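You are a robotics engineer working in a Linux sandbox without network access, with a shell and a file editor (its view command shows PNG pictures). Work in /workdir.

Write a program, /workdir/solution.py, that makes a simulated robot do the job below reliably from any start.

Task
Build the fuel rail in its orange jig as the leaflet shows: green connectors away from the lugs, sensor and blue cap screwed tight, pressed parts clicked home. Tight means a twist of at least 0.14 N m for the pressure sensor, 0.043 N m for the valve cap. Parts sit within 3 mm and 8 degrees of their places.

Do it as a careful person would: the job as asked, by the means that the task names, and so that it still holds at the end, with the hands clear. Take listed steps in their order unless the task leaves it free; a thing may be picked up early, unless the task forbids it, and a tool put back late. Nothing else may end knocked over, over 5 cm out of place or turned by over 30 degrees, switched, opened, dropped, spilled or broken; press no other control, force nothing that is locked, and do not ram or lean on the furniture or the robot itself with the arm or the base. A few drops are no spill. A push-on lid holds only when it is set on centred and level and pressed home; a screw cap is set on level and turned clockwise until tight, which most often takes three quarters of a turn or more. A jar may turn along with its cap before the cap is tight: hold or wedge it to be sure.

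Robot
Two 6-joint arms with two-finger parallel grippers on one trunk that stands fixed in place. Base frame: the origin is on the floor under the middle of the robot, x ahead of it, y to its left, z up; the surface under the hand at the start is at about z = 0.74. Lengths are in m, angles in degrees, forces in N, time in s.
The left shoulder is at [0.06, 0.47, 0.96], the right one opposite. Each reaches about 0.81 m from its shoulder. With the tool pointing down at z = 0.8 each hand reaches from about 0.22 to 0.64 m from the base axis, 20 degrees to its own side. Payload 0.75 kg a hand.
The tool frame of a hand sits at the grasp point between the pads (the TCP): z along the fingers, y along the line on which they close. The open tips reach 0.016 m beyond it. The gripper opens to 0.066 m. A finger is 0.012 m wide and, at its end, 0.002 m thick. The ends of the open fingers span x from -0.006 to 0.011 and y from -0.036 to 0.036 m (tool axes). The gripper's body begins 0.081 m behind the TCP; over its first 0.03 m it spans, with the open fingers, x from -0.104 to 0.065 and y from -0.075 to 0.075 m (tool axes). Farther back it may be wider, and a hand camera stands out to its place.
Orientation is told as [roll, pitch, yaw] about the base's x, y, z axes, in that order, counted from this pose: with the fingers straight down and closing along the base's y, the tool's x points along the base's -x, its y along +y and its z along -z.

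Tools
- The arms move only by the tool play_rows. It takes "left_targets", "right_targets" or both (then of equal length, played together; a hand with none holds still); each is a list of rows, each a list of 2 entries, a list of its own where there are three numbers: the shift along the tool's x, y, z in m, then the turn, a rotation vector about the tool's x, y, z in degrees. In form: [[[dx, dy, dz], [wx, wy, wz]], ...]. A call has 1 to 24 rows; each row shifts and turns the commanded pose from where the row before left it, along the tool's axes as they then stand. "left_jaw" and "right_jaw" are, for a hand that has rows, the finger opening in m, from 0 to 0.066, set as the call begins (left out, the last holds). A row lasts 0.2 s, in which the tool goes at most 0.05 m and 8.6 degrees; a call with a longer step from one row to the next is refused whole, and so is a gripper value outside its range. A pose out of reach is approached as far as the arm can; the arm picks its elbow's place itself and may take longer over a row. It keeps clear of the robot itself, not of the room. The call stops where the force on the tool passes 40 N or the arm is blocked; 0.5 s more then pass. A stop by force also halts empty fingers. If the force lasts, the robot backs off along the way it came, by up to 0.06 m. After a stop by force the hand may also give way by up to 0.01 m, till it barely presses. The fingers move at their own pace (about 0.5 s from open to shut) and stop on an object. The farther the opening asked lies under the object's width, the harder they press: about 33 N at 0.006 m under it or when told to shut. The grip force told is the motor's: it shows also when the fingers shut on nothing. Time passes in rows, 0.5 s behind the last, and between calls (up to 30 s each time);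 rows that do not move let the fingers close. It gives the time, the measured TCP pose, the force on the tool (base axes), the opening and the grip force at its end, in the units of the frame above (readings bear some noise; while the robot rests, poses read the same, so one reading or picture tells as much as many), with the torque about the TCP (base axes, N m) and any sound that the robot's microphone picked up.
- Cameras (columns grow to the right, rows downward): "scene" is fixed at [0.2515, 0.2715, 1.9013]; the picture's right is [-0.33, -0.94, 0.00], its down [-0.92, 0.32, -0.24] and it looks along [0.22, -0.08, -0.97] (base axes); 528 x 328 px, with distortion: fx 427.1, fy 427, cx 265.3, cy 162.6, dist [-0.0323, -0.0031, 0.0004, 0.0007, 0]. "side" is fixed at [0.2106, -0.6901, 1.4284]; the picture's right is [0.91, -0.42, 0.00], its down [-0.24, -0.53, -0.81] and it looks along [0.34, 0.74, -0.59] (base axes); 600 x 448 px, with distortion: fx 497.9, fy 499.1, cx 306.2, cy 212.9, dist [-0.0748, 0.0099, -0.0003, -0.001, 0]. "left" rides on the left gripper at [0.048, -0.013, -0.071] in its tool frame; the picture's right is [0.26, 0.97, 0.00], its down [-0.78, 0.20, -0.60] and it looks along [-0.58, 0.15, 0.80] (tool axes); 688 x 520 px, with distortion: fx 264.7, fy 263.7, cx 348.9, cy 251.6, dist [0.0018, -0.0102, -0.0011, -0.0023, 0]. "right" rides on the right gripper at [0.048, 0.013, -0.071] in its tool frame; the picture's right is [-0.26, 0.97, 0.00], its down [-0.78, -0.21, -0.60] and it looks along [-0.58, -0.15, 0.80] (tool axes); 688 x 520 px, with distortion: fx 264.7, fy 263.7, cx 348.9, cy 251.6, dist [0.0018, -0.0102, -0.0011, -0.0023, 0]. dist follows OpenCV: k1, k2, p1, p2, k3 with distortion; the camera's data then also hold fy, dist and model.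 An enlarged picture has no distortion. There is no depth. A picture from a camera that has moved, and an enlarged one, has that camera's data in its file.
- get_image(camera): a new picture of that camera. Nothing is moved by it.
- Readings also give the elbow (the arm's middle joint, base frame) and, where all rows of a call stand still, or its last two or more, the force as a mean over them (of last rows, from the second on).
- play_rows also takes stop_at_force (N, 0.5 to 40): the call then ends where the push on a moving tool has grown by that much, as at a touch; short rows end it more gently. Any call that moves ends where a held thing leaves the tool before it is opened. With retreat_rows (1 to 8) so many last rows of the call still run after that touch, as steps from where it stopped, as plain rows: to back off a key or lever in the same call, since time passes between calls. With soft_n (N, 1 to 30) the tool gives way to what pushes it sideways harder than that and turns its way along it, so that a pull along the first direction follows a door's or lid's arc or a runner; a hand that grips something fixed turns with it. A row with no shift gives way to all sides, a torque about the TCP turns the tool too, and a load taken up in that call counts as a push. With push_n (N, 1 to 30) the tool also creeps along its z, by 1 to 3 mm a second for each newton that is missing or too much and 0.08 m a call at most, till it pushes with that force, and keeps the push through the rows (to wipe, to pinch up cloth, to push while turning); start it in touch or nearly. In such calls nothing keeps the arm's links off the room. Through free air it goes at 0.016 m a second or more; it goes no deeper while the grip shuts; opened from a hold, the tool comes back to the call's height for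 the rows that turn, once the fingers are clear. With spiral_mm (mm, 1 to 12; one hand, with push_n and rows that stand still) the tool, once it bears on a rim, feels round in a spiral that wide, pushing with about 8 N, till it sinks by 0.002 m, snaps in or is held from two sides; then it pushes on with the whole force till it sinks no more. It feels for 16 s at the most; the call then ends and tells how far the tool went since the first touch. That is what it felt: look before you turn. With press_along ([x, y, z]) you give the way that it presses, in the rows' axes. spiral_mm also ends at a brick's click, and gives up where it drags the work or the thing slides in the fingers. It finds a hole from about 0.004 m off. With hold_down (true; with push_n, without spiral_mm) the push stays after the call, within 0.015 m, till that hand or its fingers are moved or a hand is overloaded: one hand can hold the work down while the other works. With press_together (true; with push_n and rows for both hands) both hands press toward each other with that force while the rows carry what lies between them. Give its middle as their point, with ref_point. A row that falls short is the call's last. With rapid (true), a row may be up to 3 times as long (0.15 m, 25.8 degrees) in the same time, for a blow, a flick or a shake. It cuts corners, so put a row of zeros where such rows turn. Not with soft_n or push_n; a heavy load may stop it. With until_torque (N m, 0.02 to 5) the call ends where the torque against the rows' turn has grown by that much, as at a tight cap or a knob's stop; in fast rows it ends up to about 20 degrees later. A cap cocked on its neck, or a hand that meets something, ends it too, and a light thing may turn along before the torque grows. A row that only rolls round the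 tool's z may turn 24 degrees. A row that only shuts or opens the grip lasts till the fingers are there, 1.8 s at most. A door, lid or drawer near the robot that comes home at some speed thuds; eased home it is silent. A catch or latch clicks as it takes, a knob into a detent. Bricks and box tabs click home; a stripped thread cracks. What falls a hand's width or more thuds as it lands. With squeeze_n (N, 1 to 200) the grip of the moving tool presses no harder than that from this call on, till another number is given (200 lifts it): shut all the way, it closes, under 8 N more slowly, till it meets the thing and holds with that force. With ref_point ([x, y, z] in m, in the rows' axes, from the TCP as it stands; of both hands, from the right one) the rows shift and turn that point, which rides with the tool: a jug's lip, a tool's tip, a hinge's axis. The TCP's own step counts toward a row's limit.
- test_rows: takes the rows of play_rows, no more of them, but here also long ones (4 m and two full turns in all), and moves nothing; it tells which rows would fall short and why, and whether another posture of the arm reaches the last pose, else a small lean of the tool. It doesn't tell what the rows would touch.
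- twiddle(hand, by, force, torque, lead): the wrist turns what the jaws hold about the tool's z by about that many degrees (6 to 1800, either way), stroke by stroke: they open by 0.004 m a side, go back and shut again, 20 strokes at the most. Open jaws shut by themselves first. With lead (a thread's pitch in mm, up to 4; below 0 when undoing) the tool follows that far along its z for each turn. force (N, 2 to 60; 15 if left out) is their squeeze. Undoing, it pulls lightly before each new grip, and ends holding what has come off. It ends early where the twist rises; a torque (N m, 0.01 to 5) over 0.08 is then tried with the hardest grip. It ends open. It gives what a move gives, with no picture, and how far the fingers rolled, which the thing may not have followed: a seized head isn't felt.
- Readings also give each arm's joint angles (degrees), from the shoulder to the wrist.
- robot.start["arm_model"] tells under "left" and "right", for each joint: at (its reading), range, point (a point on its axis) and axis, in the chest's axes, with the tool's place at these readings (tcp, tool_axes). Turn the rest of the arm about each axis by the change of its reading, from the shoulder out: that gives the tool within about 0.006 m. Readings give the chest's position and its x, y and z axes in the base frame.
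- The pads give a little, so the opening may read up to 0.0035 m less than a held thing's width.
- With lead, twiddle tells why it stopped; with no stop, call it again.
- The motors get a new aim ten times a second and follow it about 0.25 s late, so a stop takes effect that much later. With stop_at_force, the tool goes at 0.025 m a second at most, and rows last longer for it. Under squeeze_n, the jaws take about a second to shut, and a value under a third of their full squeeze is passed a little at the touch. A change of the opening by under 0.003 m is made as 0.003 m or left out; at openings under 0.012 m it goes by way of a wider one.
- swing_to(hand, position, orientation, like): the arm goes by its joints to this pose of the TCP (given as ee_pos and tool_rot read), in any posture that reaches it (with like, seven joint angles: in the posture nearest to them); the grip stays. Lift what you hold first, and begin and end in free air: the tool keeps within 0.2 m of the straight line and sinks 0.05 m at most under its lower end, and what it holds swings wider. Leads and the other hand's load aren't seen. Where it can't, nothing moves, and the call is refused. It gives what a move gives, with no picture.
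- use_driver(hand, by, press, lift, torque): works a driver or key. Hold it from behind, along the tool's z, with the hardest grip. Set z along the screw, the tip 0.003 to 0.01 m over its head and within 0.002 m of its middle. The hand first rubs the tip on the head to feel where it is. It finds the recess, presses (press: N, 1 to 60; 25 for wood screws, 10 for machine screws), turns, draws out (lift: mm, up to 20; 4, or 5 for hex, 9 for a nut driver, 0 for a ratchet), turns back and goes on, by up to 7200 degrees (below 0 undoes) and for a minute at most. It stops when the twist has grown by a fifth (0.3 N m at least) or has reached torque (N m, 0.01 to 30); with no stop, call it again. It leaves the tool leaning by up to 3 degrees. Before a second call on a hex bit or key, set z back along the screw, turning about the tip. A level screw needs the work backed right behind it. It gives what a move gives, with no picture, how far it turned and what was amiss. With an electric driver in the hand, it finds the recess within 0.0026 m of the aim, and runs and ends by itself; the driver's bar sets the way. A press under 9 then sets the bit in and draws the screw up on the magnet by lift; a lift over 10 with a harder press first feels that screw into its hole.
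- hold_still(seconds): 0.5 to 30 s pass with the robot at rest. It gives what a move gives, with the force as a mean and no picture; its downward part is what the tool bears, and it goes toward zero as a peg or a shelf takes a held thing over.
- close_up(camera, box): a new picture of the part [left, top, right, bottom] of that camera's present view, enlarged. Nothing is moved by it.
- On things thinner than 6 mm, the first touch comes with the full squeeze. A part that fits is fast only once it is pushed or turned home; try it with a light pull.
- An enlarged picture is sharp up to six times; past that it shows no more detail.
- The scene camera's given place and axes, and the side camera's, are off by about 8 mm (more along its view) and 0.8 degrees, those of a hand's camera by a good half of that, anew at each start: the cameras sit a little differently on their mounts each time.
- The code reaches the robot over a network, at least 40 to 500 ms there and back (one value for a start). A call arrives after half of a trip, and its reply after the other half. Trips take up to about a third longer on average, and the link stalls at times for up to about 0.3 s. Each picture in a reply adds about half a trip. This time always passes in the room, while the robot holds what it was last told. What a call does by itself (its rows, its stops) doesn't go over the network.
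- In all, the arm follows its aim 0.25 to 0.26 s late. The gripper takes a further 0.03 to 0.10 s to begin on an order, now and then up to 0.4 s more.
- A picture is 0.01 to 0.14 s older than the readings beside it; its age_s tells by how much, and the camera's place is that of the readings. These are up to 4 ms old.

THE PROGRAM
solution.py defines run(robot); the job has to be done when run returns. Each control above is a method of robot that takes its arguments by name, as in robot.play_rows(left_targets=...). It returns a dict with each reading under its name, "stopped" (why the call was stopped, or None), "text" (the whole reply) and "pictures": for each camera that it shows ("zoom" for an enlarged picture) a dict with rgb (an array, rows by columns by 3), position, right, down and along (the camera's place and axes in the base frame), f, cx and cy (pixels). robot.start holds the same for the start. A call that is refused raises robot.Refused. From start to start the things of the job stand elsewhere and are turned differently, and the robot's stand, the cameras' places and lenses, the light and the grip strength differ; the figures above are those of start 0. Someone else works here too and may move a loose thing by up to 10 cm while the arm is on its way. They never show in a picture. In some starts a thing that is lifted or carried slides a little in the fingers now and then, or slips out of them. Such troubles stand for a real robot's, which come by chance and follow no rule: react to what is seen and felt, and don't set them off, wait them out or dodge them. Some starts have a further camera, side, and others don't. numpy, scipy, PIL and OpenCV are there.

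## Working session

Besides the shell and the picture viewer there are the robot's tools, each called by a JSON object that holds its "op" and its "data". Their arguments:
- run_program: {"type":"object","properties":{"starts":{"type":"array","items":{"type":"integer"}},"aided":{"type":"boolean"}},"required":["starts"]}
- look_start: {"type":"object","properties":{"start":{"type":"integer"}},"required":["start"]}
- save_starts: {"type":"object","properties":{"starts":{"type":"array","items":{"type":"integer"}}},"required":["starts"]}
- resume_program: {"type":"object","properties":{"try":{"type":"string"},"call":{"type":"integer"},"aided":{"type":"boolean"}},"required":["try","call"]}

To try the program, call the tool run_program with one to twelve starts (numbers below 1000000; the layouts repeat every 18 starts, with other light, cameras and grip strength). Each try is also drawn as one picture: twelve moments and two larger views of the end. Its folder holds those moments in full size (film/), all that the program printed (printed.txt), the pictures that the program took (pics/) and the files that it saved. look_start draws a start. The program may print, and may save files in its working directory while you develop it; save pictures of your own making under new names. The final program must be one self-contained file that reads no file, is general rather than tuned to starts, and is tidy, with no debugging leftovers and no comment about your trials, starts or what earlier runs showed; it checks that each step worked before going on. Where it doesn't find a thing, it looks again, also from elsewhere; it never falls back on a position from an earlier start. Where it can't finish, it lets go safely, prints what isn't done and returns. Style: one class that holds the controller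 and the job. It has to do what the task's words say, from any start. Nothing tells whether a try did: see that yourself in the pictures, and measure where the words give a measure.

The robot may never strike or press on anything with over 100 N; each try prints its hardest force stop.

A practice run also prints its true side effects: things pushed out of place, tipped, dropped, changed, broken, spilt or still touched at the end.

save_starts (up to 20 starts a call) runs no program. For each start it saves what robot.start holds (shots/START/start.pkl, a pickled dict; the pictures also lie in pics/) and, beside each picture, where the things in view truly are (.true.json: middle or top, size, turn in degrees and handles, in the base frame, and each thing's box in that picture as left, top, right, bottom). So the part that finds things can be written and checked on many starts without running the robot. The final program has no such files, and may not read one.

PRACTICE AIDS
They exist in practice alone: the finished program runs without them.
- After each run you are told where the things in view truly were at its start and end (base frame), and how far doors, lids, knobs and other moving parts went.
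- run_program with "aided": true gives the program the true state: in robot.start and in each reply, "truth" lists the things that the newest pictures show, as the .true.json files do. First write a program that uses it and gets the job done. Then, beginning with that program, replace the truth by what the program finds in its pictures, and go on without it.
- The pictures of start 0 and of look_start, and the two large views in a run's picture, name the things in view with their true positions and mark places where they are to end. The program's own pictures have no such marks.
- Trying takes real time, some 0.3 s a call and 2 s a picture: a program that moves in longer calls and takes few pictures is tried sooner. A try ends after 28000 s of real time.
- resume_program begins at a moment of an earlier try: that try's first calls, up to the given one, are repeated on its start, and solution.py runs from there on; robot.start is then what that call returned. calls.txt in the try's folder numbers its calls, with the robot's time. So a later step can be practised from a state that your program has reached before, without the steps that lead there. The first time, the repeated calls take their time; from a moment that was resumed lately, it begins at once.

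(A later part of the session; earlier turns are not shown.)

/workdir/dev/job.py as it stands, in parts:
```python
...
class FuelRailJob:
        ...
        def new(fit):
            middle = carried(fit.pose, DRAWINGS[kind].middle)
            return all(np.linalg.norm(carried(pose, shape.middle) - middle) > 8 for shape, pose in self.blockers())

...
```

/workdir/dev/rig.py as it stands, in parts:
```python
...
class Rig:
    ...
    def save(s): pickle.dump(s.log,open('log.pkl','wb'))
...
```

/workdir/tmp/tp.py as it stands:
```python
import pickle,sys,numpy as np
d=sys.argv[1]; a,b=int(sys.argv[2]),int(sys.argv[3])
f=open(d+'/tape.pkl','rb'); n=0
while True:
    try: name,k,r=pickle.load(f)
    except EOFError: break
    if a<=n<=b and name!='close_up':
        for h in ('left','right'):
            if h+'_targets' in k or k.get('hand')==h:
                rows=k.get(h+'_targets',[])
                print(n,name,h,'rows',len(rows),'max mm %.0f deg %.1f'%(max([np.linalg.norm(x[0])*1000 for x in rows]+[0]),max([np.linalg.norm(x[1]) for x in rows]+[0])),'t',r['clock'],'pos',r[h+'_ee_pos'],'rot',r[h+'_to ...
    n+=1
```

```bash
cd /workdir; sed 's/ t=[0-9]* cpu=[0-9]*//' runs/062_start171/log.txt | awk '/#4[6-9][0-9]|#5[0-2][0-9]/' | cut -c1-190 | head -70; cat src/d_control.py | head -90
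```

```text
#461   follow bush f0461_43.jpg merit 0.83 [-0.1 -1.2  0.1] [ 0.2  0.2 -0.4]
#464   close_on right w 9.8 end 1 lean 90 open 8.6 [-0.3 -0.3] q [65. 50. 69. -0. 62. 99.]
#465 meeting cost 7.2 fitting 5.9
#469   follow bush f0469_44.jpg merit 0.80 [-0.9  1.5  0.3] [-0.7  0.8 -1.5]
#472   close_on left w 17.8 end 0 lean 10 open 16.5 [ 0.2 -0.4] q [33. 35. 82. 43. 74. 68.]
#474 handed [True, False] [16.5, 18.7]
#478   follow bush f0478_45.jpg merit 0.78 [-0.2  0.   0.5] [-0.   0.3 -0. ]
#478   follow rail f0478_46.jpg merit 0.74 [-0.6  0.2  0.5] [-0.1  0.1  0. ]
#486   push left at [ 0.9 -0.1  7.8] 3:5.7 3:2.0 3:1.7 5:-0.4 5:-0.7 no click [ 0.2 -0.1 -0.5] open 16.5 q [43. 62. 40.  5. 58. 55.]
#489   look_at bush left covered [0.54 0.08] -> 0.00
#490   follow rail f0490_47.jpg merit 0.75 [-0.2  0.6  0.3] [-0.  0.  0.]
#490   follow bush f0490_48.jpg merit 0.39 [-1.3  0.5 -1.3] [-1.7 -5.   3. ]
#490   follow bush f0490_49.jpg merit 0.64 [-3.3  0.1 -1.5] [  8.2  -5.3 173.2]
#490   inspect 0.64 [3.8 0.1 3.6] lean 26.6 spin 168.1
#490 STAND UP [-25.5   0.1  51. ] [3.8 0.1 3.6]
#496   look_at bush left covered [0.77 0.23] -> 0.00
#497   follow rail f0497_50.jpg merit 0.75 [-0.2  0.7  0.3] [-0.  -0.  -0.1]
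#497   follow bush f0497_51.jpg merit 0.17 [ 2.  -0.2 -0.1] [  39.1    2.5 -167.8]
#497   follow bush f0497_52.jpg merit 0.20 [-2.1 -0.3 -3.3] [ 4.8  2.4 50.4]
#497   inspect 0.17 [ 0.7 -0.   2.3] lean 0.4 spin 0.4
#498   look_at bush left covered [0.   0.23] -> 0.00
#499   follow rail f0499_53.jpg merit 0.70 [0.  0.7 0.2] [-0.1 -0.  -0.1]
#499   follow bush f0499_54.jpg merit 0.14 [0.  0.1 0.8] [-0.   0.3 -0.3]
#499   follow bush f0499_55.jpg merit 0.19 [-3.2  1.2 -3.8] [-9.  -4.9  6.7]
#499   inspect 0.14 [3.7 0.2 4.3] lean 26.2 spin 167.9
#500   look_at bush left covered [0.   0.23] -> 0.00
#501   follow rail f0501_56.jpg merit 0.72 [-0.1  0.7  0.1] [-0.1 -0.1 -0.1]
#501   follow bush f0501_57.jpg merit 0.17 [1.2 0.2 0.8] [ 0.7  0.2 -1.2]
#501   follow bush f0501_58.jpg merit 0.22 [-1.4  0.1 -1.8] [  7.7   9.4 131.5]
#501   inspect 0.22 [ 3.2 -4.9  3.6] lean 30.6 spin 130.6
#501 LOST bush
#501 survey [91.82 26.12  0.  ] 73.76017805117361
#507 views 4
#509   look_at bush right covered [0.46 0.38] -> 0.23
#510   follow bush f0510_59.jpg merit 0.45 [-0.9 -4.4 -0.4] [10.8  1.6  7.4]
#510   follow bush f0510_60.jpg merit 0.71 [ 0.2 -0.6  0.6] [-0.4  0.5  7.4]
#510   follow bush f0510_61.jpg merit 0.50 [ 0.4 -0.3  0.3] [-1.6  0.   7.5]
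#510   follow bush f0510_62.jpg merit 0.21 [-1.4 -0.5 -0. ] [-0.1 -0.   0. ]
#510   follow bush f0510_63.jpg merit 0.31 [-0.3  0.4 -0.1] [ 0.   0.4 -4.1]
#510   follow bush f0510_64.jpg merit 0.25 [0.2 0.2 0. ] [-0.1  0.  -0. ]
#510 surveyed; missing [] rss 321 217
#517 views 4
#519   look_at bush right covered [0.46 0.85] -> 0.00
#520   follow bush f0520_65.jpg merit 0.70 [ 0.4 -0.1  0.3] [ 0.1 -0.1  0. ]
#520 SHOVE bush [114.9  54.   17.7] room inf
#520 shoved False (array([114.9,  54. ,  17.7]), 'room inf')
#520 take bush [114.9  54.   17.7] tilt 90
#527 views 4
#529   look_at bush right covered [0.46 0.85] -> 0.00


# ---------------------------------------------------------------- controller and job

PICTURE = np.array([688.0, 520.0])
MAP_CORNER, MAP_SIZE = np.array([-1000, -700]), (1500, 2000)
ARM_DOUBT = np.r_[60, 60, 8, np.array([0.5, 0.5, 4, 2, 1, 1, 4, 3, 4]) * DEG, 0.5, 0.4, 0.7, np.array([0.3] * 3) * DEG]
POSE_NOISE = scatter(0.3, 0.08)
SAG = np.array([0, 0.225, 0.13, 1.0, 0.6, 1.0]) * DEG
FRICTION = np.array([0.15, 0.7, 0.33, 0.25, 0.25, 0.25]) * DEG
OPEN = 66.0
WEIGHTS = {'rail': 4.0}
SQUEEZES = {'ring': 1.5}
PUSHES = {'rail': 9, 'valve cap': 7, 'sensor': 7, 'ring': 5, 'nozzle cap': 7}
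PITCHES = {'valve cap': 1.2, 'sensor': 1.5}
KEYED, LYING, LAID = ('rail', 'injector'), ('injector', 'sensor', 'bush'), ('rail', 'ring', 'nozzle cap')
HANDING, SETTING = 2.5, 3.5
# How far a part has to be in before it is let go; a ring slides down the rest of its nozzle by itself.
RIM, ENTRIES, RING_RELEASE = 1.3, {'rail': 9.0, 'ring': 3.5}, 14.0
COCKINGS = {'bush': (11.5, 7, (32,)), 'ring': (22.5, 5, (22, 42))}
SLIP_TWIST, SENSOR_TWIST = 0.06, 0.26
HEXAGON_HEIGHT, HEXAGON_OPENING = 17.0, 36.0
BUSH_HEAD = (9.0, 14.0)
STROKE, JITTER = 24.0, np.repeat([2.0, 4 * DEG], 3)
COUNTS = {'injector': 4, 'ring': 4, 'nozzle cap': 4, 'bush': 2}
FAINT, LIKELY, SURE, PLAIN, CLEAR = 0.33, 0.45, 0.55, 0.62, 0.73
SPIN_TRIALS = {'sensor': (0, 15, -15, 30), 'injector': (0, 12, -12, 24, -24, 36, -36, 48, -48)}


def leaflet():
    """The steps in their order: what goes where, how far it has to go in, and the drawing and pose of its host."""
    def step(kind, host, x, y, entry, seat):
        return Record(kind=kind, host=host, seat=host[1] @ shift(x, y, seat), depth=entry - seat,
                      cant=None, part=None, done=False)

    rail = DRAWINGS['rail'], RAIL_SEAT
    injectors = [step('injector', rail, x, 0, 32, 21) for x in CUPS]
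    nozzles = [(DRAWINGS['injector'], injector.seat) for injector in injectors]
    return [step('rail', (FIXTURE, np.eye(4)), 0, 0, 39, 26), step('inlet cap', rail, 179, 0, 58, 43),
            step('damper', rail, 93, 0, 28, 17.5), step('valve cap', rail, -93, 0, 36, 28.4),
            step('sensor', rail, 0, 0, 28, 19.6),
            *[step('bush', rail, x, LUG_HOLE, 10, 2.8) for x in (-93, 93)], *injectors,
            *[step('ring', nozzle, 0, 0, 78.3, 55) for nozzle in nozzles],
            *[step('nozzle cap', nozzle, 0, 0, 78.3, 65) for nozzle in nozzles]]


class FuelRailJob:
    """Calibrates both arms on the jig, finds the parts and builds them in, in the leaflet's order."""

    def __init__(self, robot):
        self.robot, self.reading, self.troubles = robot, robot.start, (robot.Refused, ValueError, IndexError)
        self.rng = np.random.default_rng(0)
        self.base = shift(z=-TABLE_HEIGHT)
        self.fixed, self.barred, self.bare = [], np.zeros(MAP_SIZE, np.uint8), np.zeros((400, 215), bool)
        self.parts = [Record(kind=kind, drawing=shape, weight=WEIGHTS.get(kind, 0.2), pose=None)
                      for kind, shape in DRAWINGS.items() for _ in range(COUNTS.get(kind, 1))]
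        self.steps, self.maps, self.clicked, self.rail_heading = leaflet(), {}, False, None
        self.arms = [self.new_arm(name, side) for name, side in SIDES.items()]

    # ------------------------------------------------------------ readings and calibration

    def new_arm(self, name, side):
        shoulder = shift(*np.round(np.array(self.reading['chest position']) * 1000) + [60, -470 * side, 0])
        arm = Record(name=name, side=side, shoulder=shoulder, errors=np.zeros(18), doubt=np.diag(ARM_DOUBT ** 2),
                     sightings=[], bias=np.zeros((2, 6)), grey=np.full(3, 128.0), held=None, jaw=OPEN, pinned=False,
                     setbacks=[])
        self.read(arm)
        arm.command = arm.told
        arm.camera = arm.told_camera = inverse(shoulder @ links(side, arm.q)[-1]) @ \
            self.camera_pose(self.reading['pictures'][name])
        return arm

    @staticmethod
    def camera_pose(picture):
        axes = Rotation.from_matrix(np.c_[picture['right'], picture['down'], picture['along']]).as_matrix()
        return frame(axes, np.array(picture['position']) * 1000)

    def read(self, arm):
        """Takes the newest readings; the tool's pose is told more finely than the joints, so both are used."""
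        name = arm.name
        rotation = Rotation.from_euler('xyz', self.reading[name + '_tool_rot'], degrees=True).as_matrix()
        arm.told = frame(rotation @ FINGERS_DOWN, np.array(self.reading[name + '_ee_pos']) * 1000)
        q = np.delete(self.reading[name + '_joint angles'], 2) * DEG
        frames = arm.shoulder @ links(arm.side, q)
        weights = np.repeat([0.0075, 1], 3)
        slopes = adjoint(frame(frames[-1, :3, :3].T, 0)) @ jacobian(arm.side, frames, frames[-1, :3, 3])
        arm.q = q + np.linalg.lstsq(np.vstack([slopes * weights[:, None], np.eye(6)]),
                                    np.r_[difference(frames[-1], arm.told) * weights, np.zeros(6)], rcond=None)[0]
        arm.opening = self.reading[name + '_grip_width'] * 1000
```

```bash
cd /workdir; python3 tmp/tp.py runs/062_start160 732 754 | cut -c1-260; ls runs/062_start160/state* | tail -4; ls runs/062_start160/f07[3-7]*
```

```text
732 play_rows left rows 6 max mm 23 deg 1.7 t 1464.4 pos [0.3013, -0.1159, 0.7835] rot [7.6, -39.6, -58.4] w 0.0262 ff 0.0 F [-1.2, 3.2, -0.8]  
733 play_rows left rows 14 max mm 44 deg 7.5 t 1468.0 pos [0.5383, 0.0242, 0.8913] rot [-32.5, -21.3, 27.7] w 0.0422 ff 0.0 F [-16.1, 16.1, 0.6]  
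734 play_rows left rows 13 max mm 35 deg 7.4 t 1471.1 pos [0.6496, 0.1487, 0.7805] rot [-38.9, 1.8, 65.5] w 0.0422 ff 0.0 F [1.7, -0.2, -1.1]  
736 swing_to left rows 0 max mm 0 deg 0.0 t 1472.2 pos [0.6501, 0.1478, 0.7812] rot [-39.2, 1.8, 65.2] w 0.0422 ff 0.1 F [-2.0, 1.0, 0.1]  
737 play_rows left rows 11 max mm 20 deg 5.4 t 1475.5 pos [0.6842, 0.1311, 0.7575] rot [-42.9, -5.8, 73.0] w 0.0228 ff 0.0 F [-13.4, 9.7, 3.6]  
738 swing_to left rows 0 max mm 0 deg 0.0 t 1476.2 pos [0.6842, 0.1311, 0.7577] rot [-42.9, -5.7, 73.1] w 0.023 ff 0.0 F [-1.9, -0.1, 0.0]  
739 play_rows left rows 7 max mm 36 deg 3.0 t 1477.9 pos [0.6821, 0.1306, 0.7575] rot [-43.2, -5.9, 73.0] w 0.0228 ff 0.1 F [-4.6, 2.8, 2.5] stopped in row 6 (left hand): the force on the tool passed its limit at 40 N (the readings are from after the stop); th
740 swing_to left rows 0 max mm 0 deg 0.0 t 1478.7 pos [0.6821, 0.1305, 0.7577] rot [-43.2, -5.8, 73.1] w 0.023 ff 0.0 F [-0.5, -0.7, 0.7]  
741 play_rows left rows 1 max mm 0 deg 0.0 t 1479.6 pos [0.6822, 0.1305, 0.7578] rot [-43.2, -5.8, 73.1] w 0.023 ff 0.0 F [-1.5, -1.5, 0.0]  
742 play_rows left rows 6 max mm 24 deg 1.6 t 1481.3 pos [0.6546, 0.1365, 0.7852] rot [-43.5, -5.9, 72.7] w 0.023 ff 0.0 F [2.0, -0.2, -2.0]  
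743 play_rows left rows 14 max mm 13 deg 7.6 t 1484.9 pos [0.6488, 0.1364, 0.7818] rot [13.7, -39.7, -42.5] w 0.042 ff 0.1 F [20.8, -14.8, -7.8]  
744 play_rows left rows 13 max mm 16 deg 7.5 t 1488.1 pos [0.6486, 0.1383, 0.7848] rot [42.5, -2.4, -115.1] w 0.042 ff 0.0 F [1.8, -0.1, -0.8]  
746 swing_to left rows 0 max mm 0 deg 0.0 t 1489.5 pos [0.6487, 0.138, 0.7851] rot [42.6, -2.4, -115.2] w 0.042 ff 0.0 F [9.4, -6.5, -1.7]  
747 play_rows left rows 11 max mm 22 deg 4.5 t 1492.7 pos [0.6868, 0.12, 0.7578] rot [43.8, 5.6, -112.6] w 0.0202 ff 0.2 F [-23.2, 15.9, 6.6]  
748 swing_to left rows 0 max mm 0 deg 0.0 t 1494.0 pos [0.6875, 0.1199, 0.7585] rot [44.2, 5.5, -112.4] w 0.0231 ff 0.0 F [13.5, -9.9, -2.3]  
749 play_rows left rows 7 max mm 36 deg 3.0 t 1496.5 pos [0.6858, 0.1199, 0.7561] rot [44.0, 5.2, -112.4] w 0.0228 ff 0.1 F [-25.3, 18.2, 7.8]  
750 play_rows left rows 1 max mm 0 deg 0.0 t 1497.3 pos [0.6859, 0.1197, 0.7562] rot [44.0, 5.2, -112.4] w 0.0228 ff 0.1 F [-24.1, 16.1, 7.0]  
751 play_rows left rows 6 max mm 35 deg 2.3 t 1499.1 pos [0.6585, 0.1279, 0.7849] rot [44.2, 4.9, -113.0] w 0.0228 ff 0.0 F [8.2, -7.3, -3.5]  
752 play_rows left rows 14 max mm 14 deg 8.0 t 1502.7 pos [0.6548, 0.1376, 0.7843] rot [-6.6, -42.5, -7.9] w 0.0417 ff 0.1 F [14.6, -10.0, -8.7]  
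753 play_rows left rows 13 max mm 14 deg 7.5 t 1505.8 pos [0.6531, 0.1425, 0.7854] rot [-42.2, -5.2, 66.9] w 0.0417 ff 0.0 F [4.2, -2.7, -0.8]  
runs/062_start160/state0592.pkl
runs/062_start160/state0653.pkl
runs/062_start160/state0708.pkl
runs/062_start160/state0864.pkl
runs/062_start160/f0735_97.jpg
runs/062_start160/f0745_98.jpg
runs/062_start160/f0754_99.jpg
runs/062_start160/f0762_100.jpg
runs/062_start160/f0770_101.jpg
runs/062_start160/f0772_102.jpg
```

```bash
cd /workdir; python3 tmp/tp.py runs/062_start171 484 497 | cut -c1-260; ls runs/062_start171/state* | tail -4; sed -n 90,461p src/d_control.py
```

```text
484 play_rows left rows 3 max mm 20 deg 1.3 t 1045.0 pos [0.5298, 0.011, 0.8018] rot [-19.4, -7.6, 15.0] w 0.0165 ff 32.7 F [26.4, -24.1, 0.7]  
485 play_rows left rows 3 max mm 32 deg 2.5 t 1046.2 pos [0.5299, 0.0109, 0.8015] rot [-19.6, -7.7, 14.7] w 0.0165 ff 33.4 F [7.6, -7.5, 10.7]  
486 swing_to left rows 0 max mm 0 deg 0.0 t 1047.1 pos [0.5296, 0.0111, 0.8017] rot [-19.6, -7.7, 14.7] w 0.0165 ff 32.9 F [-16.0, 16.4, 0.3]  
487 play_rows left rows 1 max mm 0 deg 0.0 t 1048.1 pos [0.5296, 0.0112, 0.8022] rot [-19.5, -7.7, 14.6] w 0.0264 ff 0.1 F [-14.4, 14.6, -2.8]  
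488 play_rows left rows 5 max mm 24 deg 1.0 t 1049.8 pos [0.523, 0.0233, 0.8315] rot [-19.1, -7.6, 14.5] w 0.0264 ff 0.0 F [-2.5, 1.5, -3.1]  
489 play_rows left rows 9 max mm 44 deg 7.7 t 1052.4 pos [0.5606, 0.0651, 0.8389] rot [-36.9, -4.5, -4.5] w 0.0264 ff 0.1 F [-14.8, 8.3, -1.8]  
491 play_rows left rows 12 max mm 38 deg 8.0 t 1056.3 pos [0.5156, 0.0016, 0.8361] rot [-16.9, -22.7, 1.2] w 0.066 ff 0.0 F [0.9, -0.7, -0.3]  
492 swing_to left rows 0 max mm 0 deg 0.0 t 1057.1 pos [0.5158, 0.0015, 0.8362] rot [-16.9, -22.7, 1.3] w 0.066 ff 0.0 F [9.8, -9.8, -0.7]  
493 play_rows left rows 10 max mm 15 deg 1.2 t 1059.7 pos [0.5239, -0.006, 0.814] rot [-16.9, -22.6, 1.2] w 0.066 ff 0.1 F [-12.2, 12.2, -1.2]  
494 play_rows left rows 9 max mm 13 deg 1.2 t 1062.2 pos [0.5248, -0.018, 0.8128] rot [-16.8, -22.7, 1.3] w 0.066 ff 0.0 F [-6.1, 5.7, -1.8]  
495 play_rows left rows 6 max mm 24 deg 1.2 t 1064.0 pos [0.5126, 0.0042, 0.8417] rot [-16.8, -22.6, 0.8] w 0.066 ff 0.0 F [12.0, -12.4, -0.9]  
496 play_rows left rows 8 max mm 33 deg 6.9 t 1066.4 pos [0.5326, 0.0404, 0.8673] rot [-15.7, -29.8, -24.9] w 0.066 ff 0.1 F [6.2, -5.2, -0.7]  
runs/062_start171/state0303.pkl
runs/062_start171/state0397.pkl
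runs/062_start171/state0435.pkl
runs/062_start171/state0651.pkl

    def call(self, control, **arguments):
        self.reading = getattr(self.robot, control)(**arguments)
        self.clicked |= any(line.startswith('heard') and ('snap' in line or 'click' in line)
                            for line in self.reading['text'].splitlines())
        for arm in self.arms:
            self.read(arm)
        return self.reading

    def frames(self, arm, q):
        """The true frames of the joints and the tool at these joint readings."""
        frames = self.base @ arm.shoulder @ nudge(arm.errors[:6]) @ links(arm.side, q + arm.errors[6:12])
        frames[-1] = frames[-1] @ nudge(arm.errors[12:])
        return frames

    def pose(self, arm, q=None):
        return self.frames(arm, arm.q if q is None else q)[-1]

    def shoulder(self, arm):
        return self.frames(arm, arm.q)[0, :3, 3]

    def joints(self, arm, poses):
        """The joint readings that truly bring the tool to these poses, and whether the arm can take them."""
        root = self.base @ arm.shoulder @ nudge(arm.errors[:6])
        q, reached = joints_for(arm.side, inverse(root) @ poses @ inverse(nudge(arm.errors[12:])))
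        q = q - arm.errors[6:12]
        return q, reached & ((q > JOINT_LIMITS[0]) & (q < JOINT_LIMITS[1])).all(-1)

    def camera_slopes(self, arm, q):
        """The camera's pose, and how it changes with each of the arm's errors."""
        frames = self.frames(arm, q)
        camera = frames[-1] @ arm.camera
        slopes = np.c_[adjoint(inverse(camera) @ self.base @ arm.shoulder @ nudge(arm.errors[:6])),
                       adjoint(frame(camera[:3, :3].T, 0)) @ jacobian(arm.side, frames, camera[:3, 3]),
                       adjoint(inverse(arm.camera))]
        return camera, slopes

    def calibrate(self, arm, rounds):
        """Fits the arm's errors to all its sightings of the jig, trusting those less that stand out."""
        for _ in range(rounds):
            normal, pull = np.diag(ARM_DOUBT ** -2.0), -arm.errors / ARM_DOUBT ** 2
            for sighting in arm.sightings:
                camera, slopes = self.camera_slopes(arm, sighting.q)
                miss = difference(camera, sighting.camera)
                weight = sighting.weight / (1 + (rounds == 1) * miss @ sighting.weight @ miss / 30)
                normal += slopes.T @ weight @ slopes
                pull += slopes.T @ weight @ miss
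            arm.doubt = np.linalg.inv(normal)
            arm.errors = arm.errors + arm.doubt @ pull

    # ------------------------------------------------------------ pictures

    def picture(self, arm, points=None, zoom=1.0, middle=PICTURE / 2):
        """A view from the arm's camera, enlarged round a pixel, or round points of the world as far as they fit."""
        if points is not None:
            in_camera = carried(inverse(self.pose(arm) @ arm.camera), np.reshape(points, (-1, 3)))
            pixels = project(self.lenses[arm.name], in_camera)
            middle = (pixels.min(0) + pixels.max(0)) / 2
            zoom = np.clip((PICTURE / (np.ptp(pixels, axis=0) + 1)).min(), 1, zoom)
        corner = np.clip(middle - PICTURE / zoom / 2, 0, PICTURE - PICTURE / zoom)
        box = np.r_[corner, corner + PICTURE / zoom].round().tolist()
        return self.view_of(arm, self.robot.close_up(camera=arm.name, box=box)['pictures']['zoom'])

    def view_of(self, arm, shot):
        tool = inverse(arm.shoulder) @ self.camera_pose(shot) @ inverse(arm.told_camera)
        view = Record(arm=arm, q=joints_for(arm.side, tool)[0], opening=arm.opening, focal=shot['f'],
                      centre=np.array([shot['cx'], shot['cy']]), masked=np.ones(shot['rgb'].shape[:2], np.uint8))
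        view.pose = self.pose(arm, view.q) @ arm.camera
        view.masked[4:-4, 4:-4] = 0
        for side in (1, -1):
            for k in range(len(FINGER) - 1):
                corners = carried(inverse(arm.camera), finger_corners(side, arm.opening, FINGER[k:k + 2]))
                fill(view.masked, project(view, corners), 1)
        view.masked = cv2.dilate(view.masked, np.ones((7, 7), np.uint8))
        pixels = np.argwhere(view.masked[::12, ::12] == 0) * 12
        spots = on_level(view, pixels[:, ::-1], 0.0)
        on_table = (self.heights(spots, 20) == 0) & self.on_bench(spots)
        view.balanced = on_table.sum() > 150
        if view.balanced:
            arm.grey = np.median(shot['rgb'][tuple(pixels[on_table].T)], axis=0) + 1.0
        view.photo = np.uint8(shot['rgb']).tobytes(), shot['rgb'].shape, tuple(arm.grey)
        return view

    def on_bench(self, points, margin=0.0):
        x, y, _ = np.moveaxis(carried(inverse(self.base), points), -1, 0)
        return (x > 200 + margin) & (x < 820 - margin) & (abs(y) < 690 - margin)

    def find_camera(self, arm):
        """Finds where the camera sits on its hand from the fingers' edges at three openings."""
        shots = []
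        for opening in (OPEN, 45.0, 24.0):
            self.grip(arm, opening)
            view = self.picture(arm, carried(self.pose(arm), (0, 0, 5)), 2.2)
            view.masked[4:-4, 4:-4] = 0
            shots.append((view, fingertip_drawing(arm.opening)))
        doubt, best = scatter(3.5, 0.5), None
        to_camera = adjoint(inverse(arm.told_camera))
        for view, fingers in shots[:2] * 2:
            view.pose = arm.told_camera
            at_middle = adjoint(shift(*-fingers.middle) @ arm.told_camera)
            pose = search(view, fingers, np.eye(4), at_middle @ doubt @ at_middle.T, self.rng)
            fits = []
            for other, drawn in shots:
                other.pose = arm.told_camera
                at_middle = adjoint(shift(*-drawn.middle) @ arm.told_camera)
                fits.append(refine([other], drawn, pose, at_middle @ scatter(3.5, 0.3) @ at_middle.T,
                                   (5, 3, 2, 1.5, 1.2), expected=np.eye(4)))
            score = np.mean([fit.score for fit in fits])
            if best is None or score > best.score:
                evidence = sum(fit.evidence for fit in fits) + to_camera.T @ np.linalg.inv(doubt) @ to_camera * 1e-3
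                step = np.linalg.solve(evidence, sum(fit.evidence @ difference(pose, fit.pose) for fit in fits))
                best = Record(score=score, pose=pose @ nudge(step))
            if best.score > 0.7:
                break
        arm.camera = inverse(best.pose) @ arm.told_camera
        return best.score

    def sight_jig(self, view, doubt=None):
        """Looks for the jig in a view; where it is found, the view's pose and the arm's calibration are mended."""
        arm = view.arm
        view.pose, slopes = self.camera_slopes(arm, view.q)
        to_middle = adjoint(shift(*-FIXTURE.middle) @ view.pose)
        if doubt is None:
            doubt = to_middle @ (slopes @ arm.doubt @ slopes.T + 4 * POSE_NOISE) @ to_middle.T
        blockers = self.blockers()
        for attempt in range(3):
            start = np.eye(4)
            if attempt or np.trace(doubt[:3, :3]) > 3:
                start = search(view, FIXTURE, start, doubt * (1 + attempt), self.rng, blockers)
            fit = refine([view], FIXTURE, start, doubt * 9, (2, 1.5, 1, 1, 0.8), blockers, np.eye(4))
            if fit.count < 60:
                break
            if fit.score > 0.66:
                view.pose = inverse(fit.pose) @ view.pose
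                to_camera = adjoint(view.pose)
                doubt = np.linalg.inv(to_camera.T @ fit.evidence @ to_camera + np.linalg.inv(scatter(50, 10)))
                arm.sightings.append(Record(q=view.q, camera=view.pose, weight=np.linalg.inv(doubt + POSE_NOISE)))
                self.calibrate(arm, 3 if len(arm.sightings) < 5 else 1)
                return True
        return False

    # ------------------------------------------------------------ room to move

    def blockers(self, but=None):
        return [(part.drawing, part.pose) for part in self.parts if part is not but and part.pose is not None]

    def heights(self, points, margin, but=None):
        """The height of the highest thing within a margin of each point."""
        things = self.fixed + self.blockers(but)
        state = b''.join(pose.round(1).tobytes() for _, pose in things)
        if state not in self.maps:
            heights = self.barred.copy()
            hulls = [carried(pose, hull) for shape, pose in things for hull in shape.hulls]
            for hull in sorted(hulls, key=lambda corners: corners[:, 2].max()):
                fill(heights, hull[:, :2] - MAP_CORNER, int(np.clip(hull[:, 2].max().round(), 0, 255)))
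            self.maps = dict(list(self.maps.items())[-1:] + [(state, {0: heights})])
        maps = self.maps[state]
        if margin not in maps:
            maps[margin] = cv2.dilate(maps[0], disc(margin) if margin < 8 else square(2 * margin + 1))
        cells = np.clip((points[..., :2] - MAP_CORNER).round().astype(int), 0, np.array(MAP_SIZE[::-1]) - 1)
        return maps[margin][cells[..., 1], cells[..., 0]]

    def headroom(self, poses, points, margin, but=None, floor=0):
        """How high the lowest of some points that ride with the tool stays over what lies under it."""
        if len(poses) > 400:
            return np.hstack([self.headroom(half, points, margin, but, floor) for half in np.array_split(poses, 2)])
        spots = points @ np.swapaxes(poses[..., :3, :3], -1, -2) + poses[..., None, :3, 3]
        heights = self.heights(spots, margin, but)
        return (spots[..., 2] - np.where(heights == 255, 330, np.maximum(heights, floor, dtype=float))).min(-1)

    @contextmanager
    def as_built(self, steps):
        """For the while, the parts of these steps count as standing in their seats."""
        fixed, self.fixed = self.fixed, self.fixed + [(DRAWINGS[step.kind], step.seat) for step in steps]
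        try:
            yield
        finally:
            self.fixed = fixed

    def riders(self, arm):
        """Points on the hand and on what it holds."""
        points = [fingers(max(arm.jaw, arm.opening))[::3], HAND_SKIN[::2]]
        if arm.held:
            points.append(carried(arm.held.in_hand, arm.held.drawing.skin))
        return np.vstack(points)

    # ------------------------------------------------------------ motion

    def yielding(self, arm, q, force, point):
        """How far the joints give under a force at a point of the tool frame."""
        frames = self.frames(arm, q)
        return jacobian(arm.side, frames, carried(frames[-1], point))[:3].T @ force / JOINT_STIFFNESS

    def lag(self, arm, q, way):
        """How far the joints stay off their aim after moving one way (1, -1) or while they rest (0)."""
        sag = SAG * weight_torques(arm.side, q)
        if arm.held:
            sag = sag + self.yielding(arm, q, (0, 0, -arm.held.weight), arm.held.in_hand[:3, 3])
        return sag - way * (FRICTION + [0, 0.3, 0, 0, 0, 0] * abs(sag)) + arm.bias[0] + way * arm.bias[1]

    def send(self, arm, aims, **options):
        """Plays joint aims as rows; tells whether they ran through."""
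        poses, last = [], arm.command
        for aim in aims:
            pose = arm.shoulder @ links(arm.side, aim)[-1]
            step = difference(last, pose)
            count = int(max(np.linalg.norm(step[:3]) / 49, np.linalg.norm(step[3:]) / (8.5 * DEG))) + 1
            poses += [last @ nudge(step * (k + 1) / count) for k in range(count)]
            last = pose
        for batch in np.array_split(poses, (len(poses) + 23) // 24):
            steps = [difference(a, b) for a, b in zip([arm.command, *batch], batch)]
            rows = [[(step[:3] / 1000).tolist(), (step[3:] / DEG).tolist()] for step in steps]
            reply = self.call('play_rows', **{arm.name + '_targets': rows, arm.name + '_jaw': arm.jaw / 1000},
                              **options)
            arm.command = batch[-1]
            if reply['stopped'] or np.linalg.norm(arm.command[:3, 3] - arm.told[:3, 3]) > 45:
                arm.command = arm.told
                self.anchor(arm)
                return False
        return True

    def anchor(self, arm):
        """Orders the arm to where it is: this takes off any push, and makes its commanded pose known anew."""
        aim = arm.q - self.lag(arm, arm.q, 0)
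        pose = arm.shoulder @ links(arm.side, aim)[-1]
        angles = Rotation.from_matrix(pose[:3, :3] @ FINGERS_DOWN).as_euler('xyz', degrees=True)
        with suppress(self.robot.Refused):
            self.call('swing_to', hand=arm.name, position=(pose[:3, 3] / 1000).tolist(), orientation=angles.tolist(),
                      like=np.insert(aim / DEG, 2, 0).tolist())
            arm.command = pose

    def overloaded(self, arm, q):
        return arm.held is not None and shoulder_load(q, arm.held.weight) > SHOULDER_LIFTS + 0.2

    def spared(self, arm, path):
        """Far out, the shoulder holds a heavy load but can't raise it: there the elbow has to make the height."""
        eased = [arm.q]
        for q in path:
            if q[1] < eased[-1][1] and self.overloaded(arm, eased[-1]):
                wanted, held = self.frames(arm, q), np.r_[q[0], eased[-1][1], q[2:]]
                for _ in range(4):
                    elbow, wrist = self.frames(arm, held)[[2, 4], :3, 3]
                    held[2] += (wrist[2] - wanted[4, 2, 3]) / np.linalg.norm((wrist - elbow)[:2])
                    held[2] = max(held[2], JOINT_LIMITS[0, 2] + 8 * DEG)
                q = self.joints(arm, shift(*(self.frames(arm, held)[4, :3, 3] - wanted[4, :3, 3])) @ wanted[-1])[0]
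                q[1] = held[1]
            eased.append(q)
        return eased[1:]

    def aims(self, arm, path, push=0.0):
        """Aims that lead each joint along a path by its friction, and press the fingertips down; the last way too."""
        aims, way = [], np.zeros(6)
        for last, q in zip([arm.q, *path], path):
            way = np.clip(way + (q - last) / (0.03 * DEG), -1, 1)
            aims.append(q - self.lag(arm, q, way) + self.yielding(arm, q, (0, 0, -push), (PAD_X, 0, TIP)))
        return aims, way

    def drive(self, arm, path, exact=False):
        """Takes the joints along a path, and leaves them where they don't creep."""
        if exact:
            self.anchor(arm)
        path = self.spared(arm, path)
        (aims, way), last = self.aims(arm, path), path[-1]
        moved = abs(last - arm.q) > 0.25 * DEG
        arrived = self.send(arm, aims + aims[-1:] * (2 if exact else 1) + [last - self.lag(arm, last, 0)])
        if arrived and exact:
            miss = np.clip(arm.q - last, -0.4 * DEG, 0.4 * DEG) * moved
            arm.bias = np.clip(arm.bias + 0.1 * np.array([miss, miss * way]), -0.2 * DEG, 0.2 * DEG)
        return arrived

    def straight(self, arm, start, goal, step):
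        """The joint path along a straight line of the tool."""
        way = difference(start, goal)
        count = int(max(np.linalg.norm(way[:3]) / step, np.linalg.norm(way[3:]) / (min(step / 4, 7) * DEG))) + 1
        return list(self.joints(arm, np.array([start @ nudge(way * (k + 1) / count) for k in range(count)]))[0])

    def move(self, arm, goal, step=20.0, exact=False):
        return self.drive(arm, self.straight(arm, self.pose(arm), goal, step), exact)

    def crossing(self, arm, start, goal, count):
        """The joint path from one pose to another; the rail is kept level on it, by turning about the wrist."""
        path = np.linspace(*self.joints(arm, np.array([start, goal]))[0], count + 1)
        if not arm.held or arm.held.kind != 'rail':
            return list(path)
        wrists, in_hand = self.pose(arm, path) @ shift(z=-HAND), arm.held.in_hand[:3, :3]
        angles = Rotation.from_matrix(wrists[:, :3, :3] @ in_hand).as_euler('ZYX')
        angles[:, 1:] = np.linspace(angles[0, 1:], angles[-1, 1:], count + 1)
        wrists[:, :3, :3] = Rotation.from_euler('ZYX', angles).as_matrix() @ in_hand.T
        return list(self.joints(arm, wrists @ shift(z=HAND))[0])

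    def route(self, arm, goal):
        """The joint path up, across as low as is safe, and down to a pose, and how much headroom it lacks."""
        start, riders = self.pose(arm), self.riders(arm)
        level, lack = min(start[2, 3], goal[2, 3]), 0.0
        pace, floor = (0.6, 0) if arm.held and arm.held.kind == 'rail' else (1.0, 25)
        for _ in range(8):
            level += np.clip(lack + 2, 8, 60) * (lack > 0)
            tops = [shift(z=max(level - pose[2, 3], 0)) @ pose for pose in (start, goal)]
            probes = self.pose(arm, np.array(self.spared(arm, self.crossing(arm, *tops, 20))))
            steps = np.array([difference(u, v) for u, v in zip(probes, probes[1:])])
            length = np.linalg.norm(steps[:, :3], axis=1).sum()
            lack = min(22, 8 + length / 8) - self.headroom(probes, riders, 20, floor=floor * (length > 150)).min()
            if lack <= 0:
                break
        turning, rise = np.linalg.norm(steps[:, 3:], axis=1).sum(), arm.q[1] - self.joints(arm, goal)[0][1]
        count = int(max(length / 42, turning / (7.8 * DEG), rise / (4.5 * DEG)) / pace) + 1
        path = self.straight(arm, start, tops[0], 35 * pace) if tops[0][2, 3] > start[2, 3] else []
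        path += self.crossing(arm, *tops, count)[1:]
        if tops[1][2, 3] > goal[2, 3]:
            path += self.straight(arm, tops[1], goal, 30 * pace)
        before = path[-2] if len(path) > 1 else arm.q
        return path[:-1] + [0.75 * path[-1] + 0.25 * before, path[-1]], lack

    def tucked(self, arm, shoulder):
        """The path to a pose with the shoulder at this angle and under little load, in which the rail lies level."""
        count, part = 60000, arm.held
        waist, elbow, yaw, roll = self.rng.uniform((20, 40, -180, -14), (80, 115, 180, 14), (count, 4)).T * DEG
        postures = np.c_[waist, np.full(count, shoulder), elbow, np.zeros((count, 3))]
        wrists = np.vstack([self.pose(arm, q)[:, :3] @ (0, 0, -HAND, 1) for q in np.array_split(postures, 20)])
        poses = turn('z', yaw) @ turn('x', roll) @ inverse(part.in_hand)
        poses[:, :3, 3] = wrists + HAND * poses[:, :3, 2]
        q, usable = self.joints(arm, poses)
        loads = shoulder_load(q, part.weight) - SHOULDER_LIFTS
        usable &= (loads < 0.2) & (poses[:, 2, 3] > 40) & (poses[:, 2, 3] < 180)
        for end in (-190, 190):
            usable &= self.on_bench((poses @ part.in_hand @ shift(x=end))[:, :3, 3], -20)
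        costs = 6 * np.maximum(loads + 0.5, 0) + abs(roll) + abs(q - arm.q) @ (1, 0, 0, 0.3, 0, 0.5) + strain(q) / 2
        rows = np.flatnonzero(usable)[np.argsort(costs[usable])[:3000]]
        rows = rows[self.headroom(poses[rows], self.riders(arm)[::2], 20) > 12]
        routes = (self.route(arm, pose) for pose in poses[np.r_[rows[:20], rows[20::20]][:60]])
        return next((path for path, lack in routes if lack < 8 and np.max(path, axis=0)[4] < JOINT_LIMITS[1, 4]), None)

    def relieve(self, arm):
        """Swings the rail away from the back of the bench and draws it in under the forearm, to raise the shoulder."""
        self.drive(arm, self.route(arm, self.pose(arm, np.r_[max(arm.q[0], 56 * DEG), arm.q[1:]]))[0])
        for shoulder in (arm.q[1], 28 * DEG):
            path = None if self.slipped(arm) else self.tucked(arm, shoulder)
            if path is None or not self.drive(arm, path):
                return

    def travel(self, arm, goal, exact=False, alone=True):
        """Goes to a pose after the other arm has made room; a stop by the joints' friction is tried again."""
        if alone:
            self.park(self.other(arm))
        for _ in range(4):
            if self.overloaded(arm, arm.q) and self.joints(arm, goal)[0][1] < arm.q[1] - 1.5 * DEG:
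                self.relieve(arm)
                arm.pinned = self.overloaded(arm, arm.q)
            elif self.drive(arm, self.route(arm, goal)[0], exact):
                return not self.slipped(arm)
            if self.slipped(arm):
                break
        return False

    def grip(self, arm, opening, **options):
        arm.jaw = opening
        still = [[[0, 0, 0], [0, 0, 0]]]
        self.call('play_rows', **{arm.name + '_targets': still, arm.name + '_jaw': opening / 1000}, **options)

    def park(self, arm):
        pose = self.base @ frame(FINGERS_DOWN, (250, -600 * arm.side, TABLE_HEIGHT + 270))
        if np.linalg.norm(self.pose(arm)[:3, 3] - pose[:3, 3]) > 40:
            self.travel(arm, pose, alone=False)

    def other(self, arm):
        return self.arms[arm is self.arms[0]]

    def facing(self, arm, point, distance, turns, aside=-0.12):
        """Tool poses, turned as given, from which the camera sees a point just past the fingertips."""
        poses = np.array(turns)
        poses[..., :3, 3] = point - poses[..., :3, :3] @ (arm.camera[:3, 3] + distance * unit(np.array([aside, 0, 1])))
        return poses
```

```bash
cd /workdir; python3 -c "
from PIL import Image
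import glob
fs=['runs/062_start171/f0490_49.jpg','runs/062_start171/f0497_50.jpg','runs/062_start171/f0520_65.jpg','runs/062_start160/f0735_97.jpg','runs/062_start160/f0745_98.jpg','runs/062_start160/f0772_102.jpg']
ims=[Image.open(f).convert('RGB').resize((520,400)) for f in fs]
W=Image.new('RGB',(1560,800))
for i,im in enumerate(ims): W.paste(im,((i%3)*520,(i//3)*400))
W.save('tmp/m.png')
"; sed 's/ t=[0-9]* cpu=[0-9]*//' runs/062_start172/log.txt | awk '/#9[89][0-9] |#1[01][0-9][0-9] /' | grep -vE "follow (injector|rail)" | cut -c1-170 | head -90
```

```text
#981   close_on left w 14.8 end 1 lean -140 open 13.1 [4.4 2.1] q [38. 65. 45. -9. 33. 16.]
#982 meeting cost 5.2 fitting 0.7
#987   follow nozzle cap f0987_158.jpg merit 0.81 [-0.7  1.1  0.5] [-0.   0.4  0.2]
#992   close_on right w 14.8 end 0 lean 0 open 13.4 [ 0.6 -1.8] q [ 43.  36.  95. 119.  26. -47.]
#994 handed [False, True] [20.2, 13.1]
#997   follow nozzle cap f0997_159.jpg merit 0.80 [ 0.  -0.7 -0.7] [-2.1  0.2  0.1]
#1007   push right at [-1.   0.6 16.7] 3:12.8 3:12.0 5:11.8 7:11.8 no click [-1.2  0.  11.8] open 13.1 q [16. 27. 87. -1. 66. 31.]
#1010   follow nozzle cap f1010_162.jpg merit 0.74 [-1.4 -0.5 -0.5] [-0.4 -0.1 -2.5]
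#1010   inspect 0.74 [-1.4 -0.6 11.3] lean 0.4 spin -137.5
#1010 PRESS nozzle cap [-0.1  0.4 57. ] [-1.4 -0.6 11.3]
#1018   push right at [-1.3  1.4 13.1] 3:13.1 5:13.0 7:12.8 no click [ 0.   1.6 13. ] open 65.6 q [19. 30. 77. -0. 73. 37.]
#1020   follow nozzle cap f1020_164.jpg merit 0.76 [ 0.7 -1.2  1.2] [0.5 0.3 5.8]
#1020   inspect 0.76 [-0.8 -1.7 12.5] lean 0.2 spin -131.7
#1020 PRESS nozzle cap [ 0.1 -0.1 57. ] [-0.8 -1.7 12.5]
#1028   push right at [-1.3 -0.4 13.3] 3:13.2 5:12.9 7:12.8 no click [-0.8 -0.4 13.3] open 65.6 q [19. 31. 76.  0. 74. 43.]
#1030   follow nozzle cap f1030_166.jpg merit 0.83 [-0.1  2.3  1.1] [-0.1 -0.  -0.1]
#1030   inspect 0.83 [-0.9  0.5 13.6] lean 0.1 spin -131.8
#1030 REFIT nozzle cap
#1030 take nozzle cap [138.6   0.5 125.6] tilt 0
#1032   follow nozzle cap f1032_167.jpg merit 0.82 [-0.   0.4 -0.1] [-0.1 -0.   0. ]
#1035   close_on right w 14.8 end 0 lean 0 open 13.1 [ 0.2 -0.3] q [16. 28. 84. -0. 69. -2.]
#1039   push right at [-0.   0.  13.6] 3:13.3 5:13.1 7:12.9 no click [ 0.   0.7 13. ] open 13.1 q [16. 28. 84. -0. 69. -2.]
#1042   follow nozzle cap f1042_168.jpg merit 0.85 [0.1 0.3 0.2] [-0.7  0.1  0. ]
#1048   push right at [ 0.7  0.4 13.5] 3:13.1 5:13.2 7:13.2 no click [ 0.4  0.7 13.3] open 12.8 q [16. 27. 85. -1. 68.  1.]
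#1051   follow nozzle cap f1051_170.jpg merit 0.84 [ 0.   0.1 -0.1] [-0.4 -0.1 -0. ]
#1058   push right at [ 0.7 -0.7 14.2] 3:13.1 3:13.0 5:13.0 7:13.0 no click [ 0.   0.3 13.2] open 12.8 q [16. 27. 86. -1. 67.  1.]
#1061   follow nozzle cap f1061_172.jpg merit 0.84 [0. 0. 0.] [-0.   0.2 -0. ]
#1071   push right at [-0.8  0.1 14.5] 3:13.0 3:13.0 5:12.8 7:12.9 no click [-0.6  0.4 13. ] open 12.8 q [17. 27. 86. -1. 67.  1.]
#1074   follow nozzle cap f1074_174.jpg merit 0.84 [-0.1  0.1 -0.1] [0.2 0.2 0. ]
#1078 put down True [  10.  -119.    -0.1]
#1078 take nozzle cap [  10.  -119.    -0.1] tilt 0
#1080   follow nozzle cap f1080_175.jpg merit 0.82 [ 0.8 -1.2 -0.1] [0. 0. 0.]
#1083   close_on right w 14.8 end 0 lean 0 open 12.8 [-0.2  0.3] q [ 38.  33. 103.  -0.  45. -24.]
#1086   follow nozzle cap f1086_176.jpg merit 0.83 [ 0.1  0.1 -0.1] [-0.4  0.  -0. ]
#1093   push right at [-0.4 -0.  16. ] 3:15.2 5:13.0 5:13.0 7:12.8 no click [ 0.2 -1.3 13. ] open 12.8 q [ 17.  27.  85.  -0.  69. -29.]
#1096   follow nozzle cap f1096_178.jpg merit 0.83 [ 0.  0. -0.] [-0.1  0.1 -0. ]
#1103   push right at [-0.9  0.4 15. ] 3:12.8 3:12.8 5:12.7 7:12.6 no click [-0.6 -0.1 12.9] open 12.8 q [ 17.  27.  85.  -1.  68. -28.]
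#1106   follow nozzle cap f1106_180.jpg merit 0.77 [-0.   0.  -0.1] [-0.  -0.1  0. ]
#1113   push right at [-0.1 -1.1 15.9] 3:13.9 3:13.0 5:12.9 7:12.9 no click [ 0.2 -0.6 13. ] open 12.8 q [ 17.  27.  85.  -0.  69. -29.]
#1116   follow nozzle cap f1116_182.jpg merit 0.80 [-0.  0.  0.] [-0.   0.1  0. ]
#1122   push right at [ 0.3  0.3 13.5] 3:12.8 5:12.7 7:12.7 no click [-0.1  0.4 12.9] open 12.8 q [ 17.  27.  85.  -0.  68. -29.]
#1125   follow nozzle cap f1125_184.jpg merit 0.84 [-0.  0.  0.] [0.3 0.2 0. ]
#1129 put down True [   5.8 -135.8   -0.1]
#1129 take nozzle cap [   5.8 -135.8   -0.1] tilt 0
#1131   follow nozzle cap f1131_185.jpg merit 0.85 [ 1.9 -0.5 -0.1] [-0. -0.  0.]
#1134   close_on right w 14.8 end 0 lean 0 open 12.8 [-0.5  1.5] q [ 40.  31. 106.  -0.  43.  16.]
#1137   follow nozzle cap f1137_186.jpg merit 0.84 [0.  0.4 0.3] [-0.2  0.3 -0.1]
#1144   push right at [-0.6 -0.6 14.4] 3:13.0 3:13.2 5:13.1 7:13.1 no click [-0.8  0.5 13.2] open 12.8 q [17. 27. 85. -1. 69.  1.]
#1145 checkpoint nozzle cap FAILED
#1147   follow nozzle cap f1147_188.jpg merit 0.81 [-0.1  0.1 -0.2] [ 0.   0.4 -0. ]
#1151 put down True [  -8.2 -142.9   -0.1]
```

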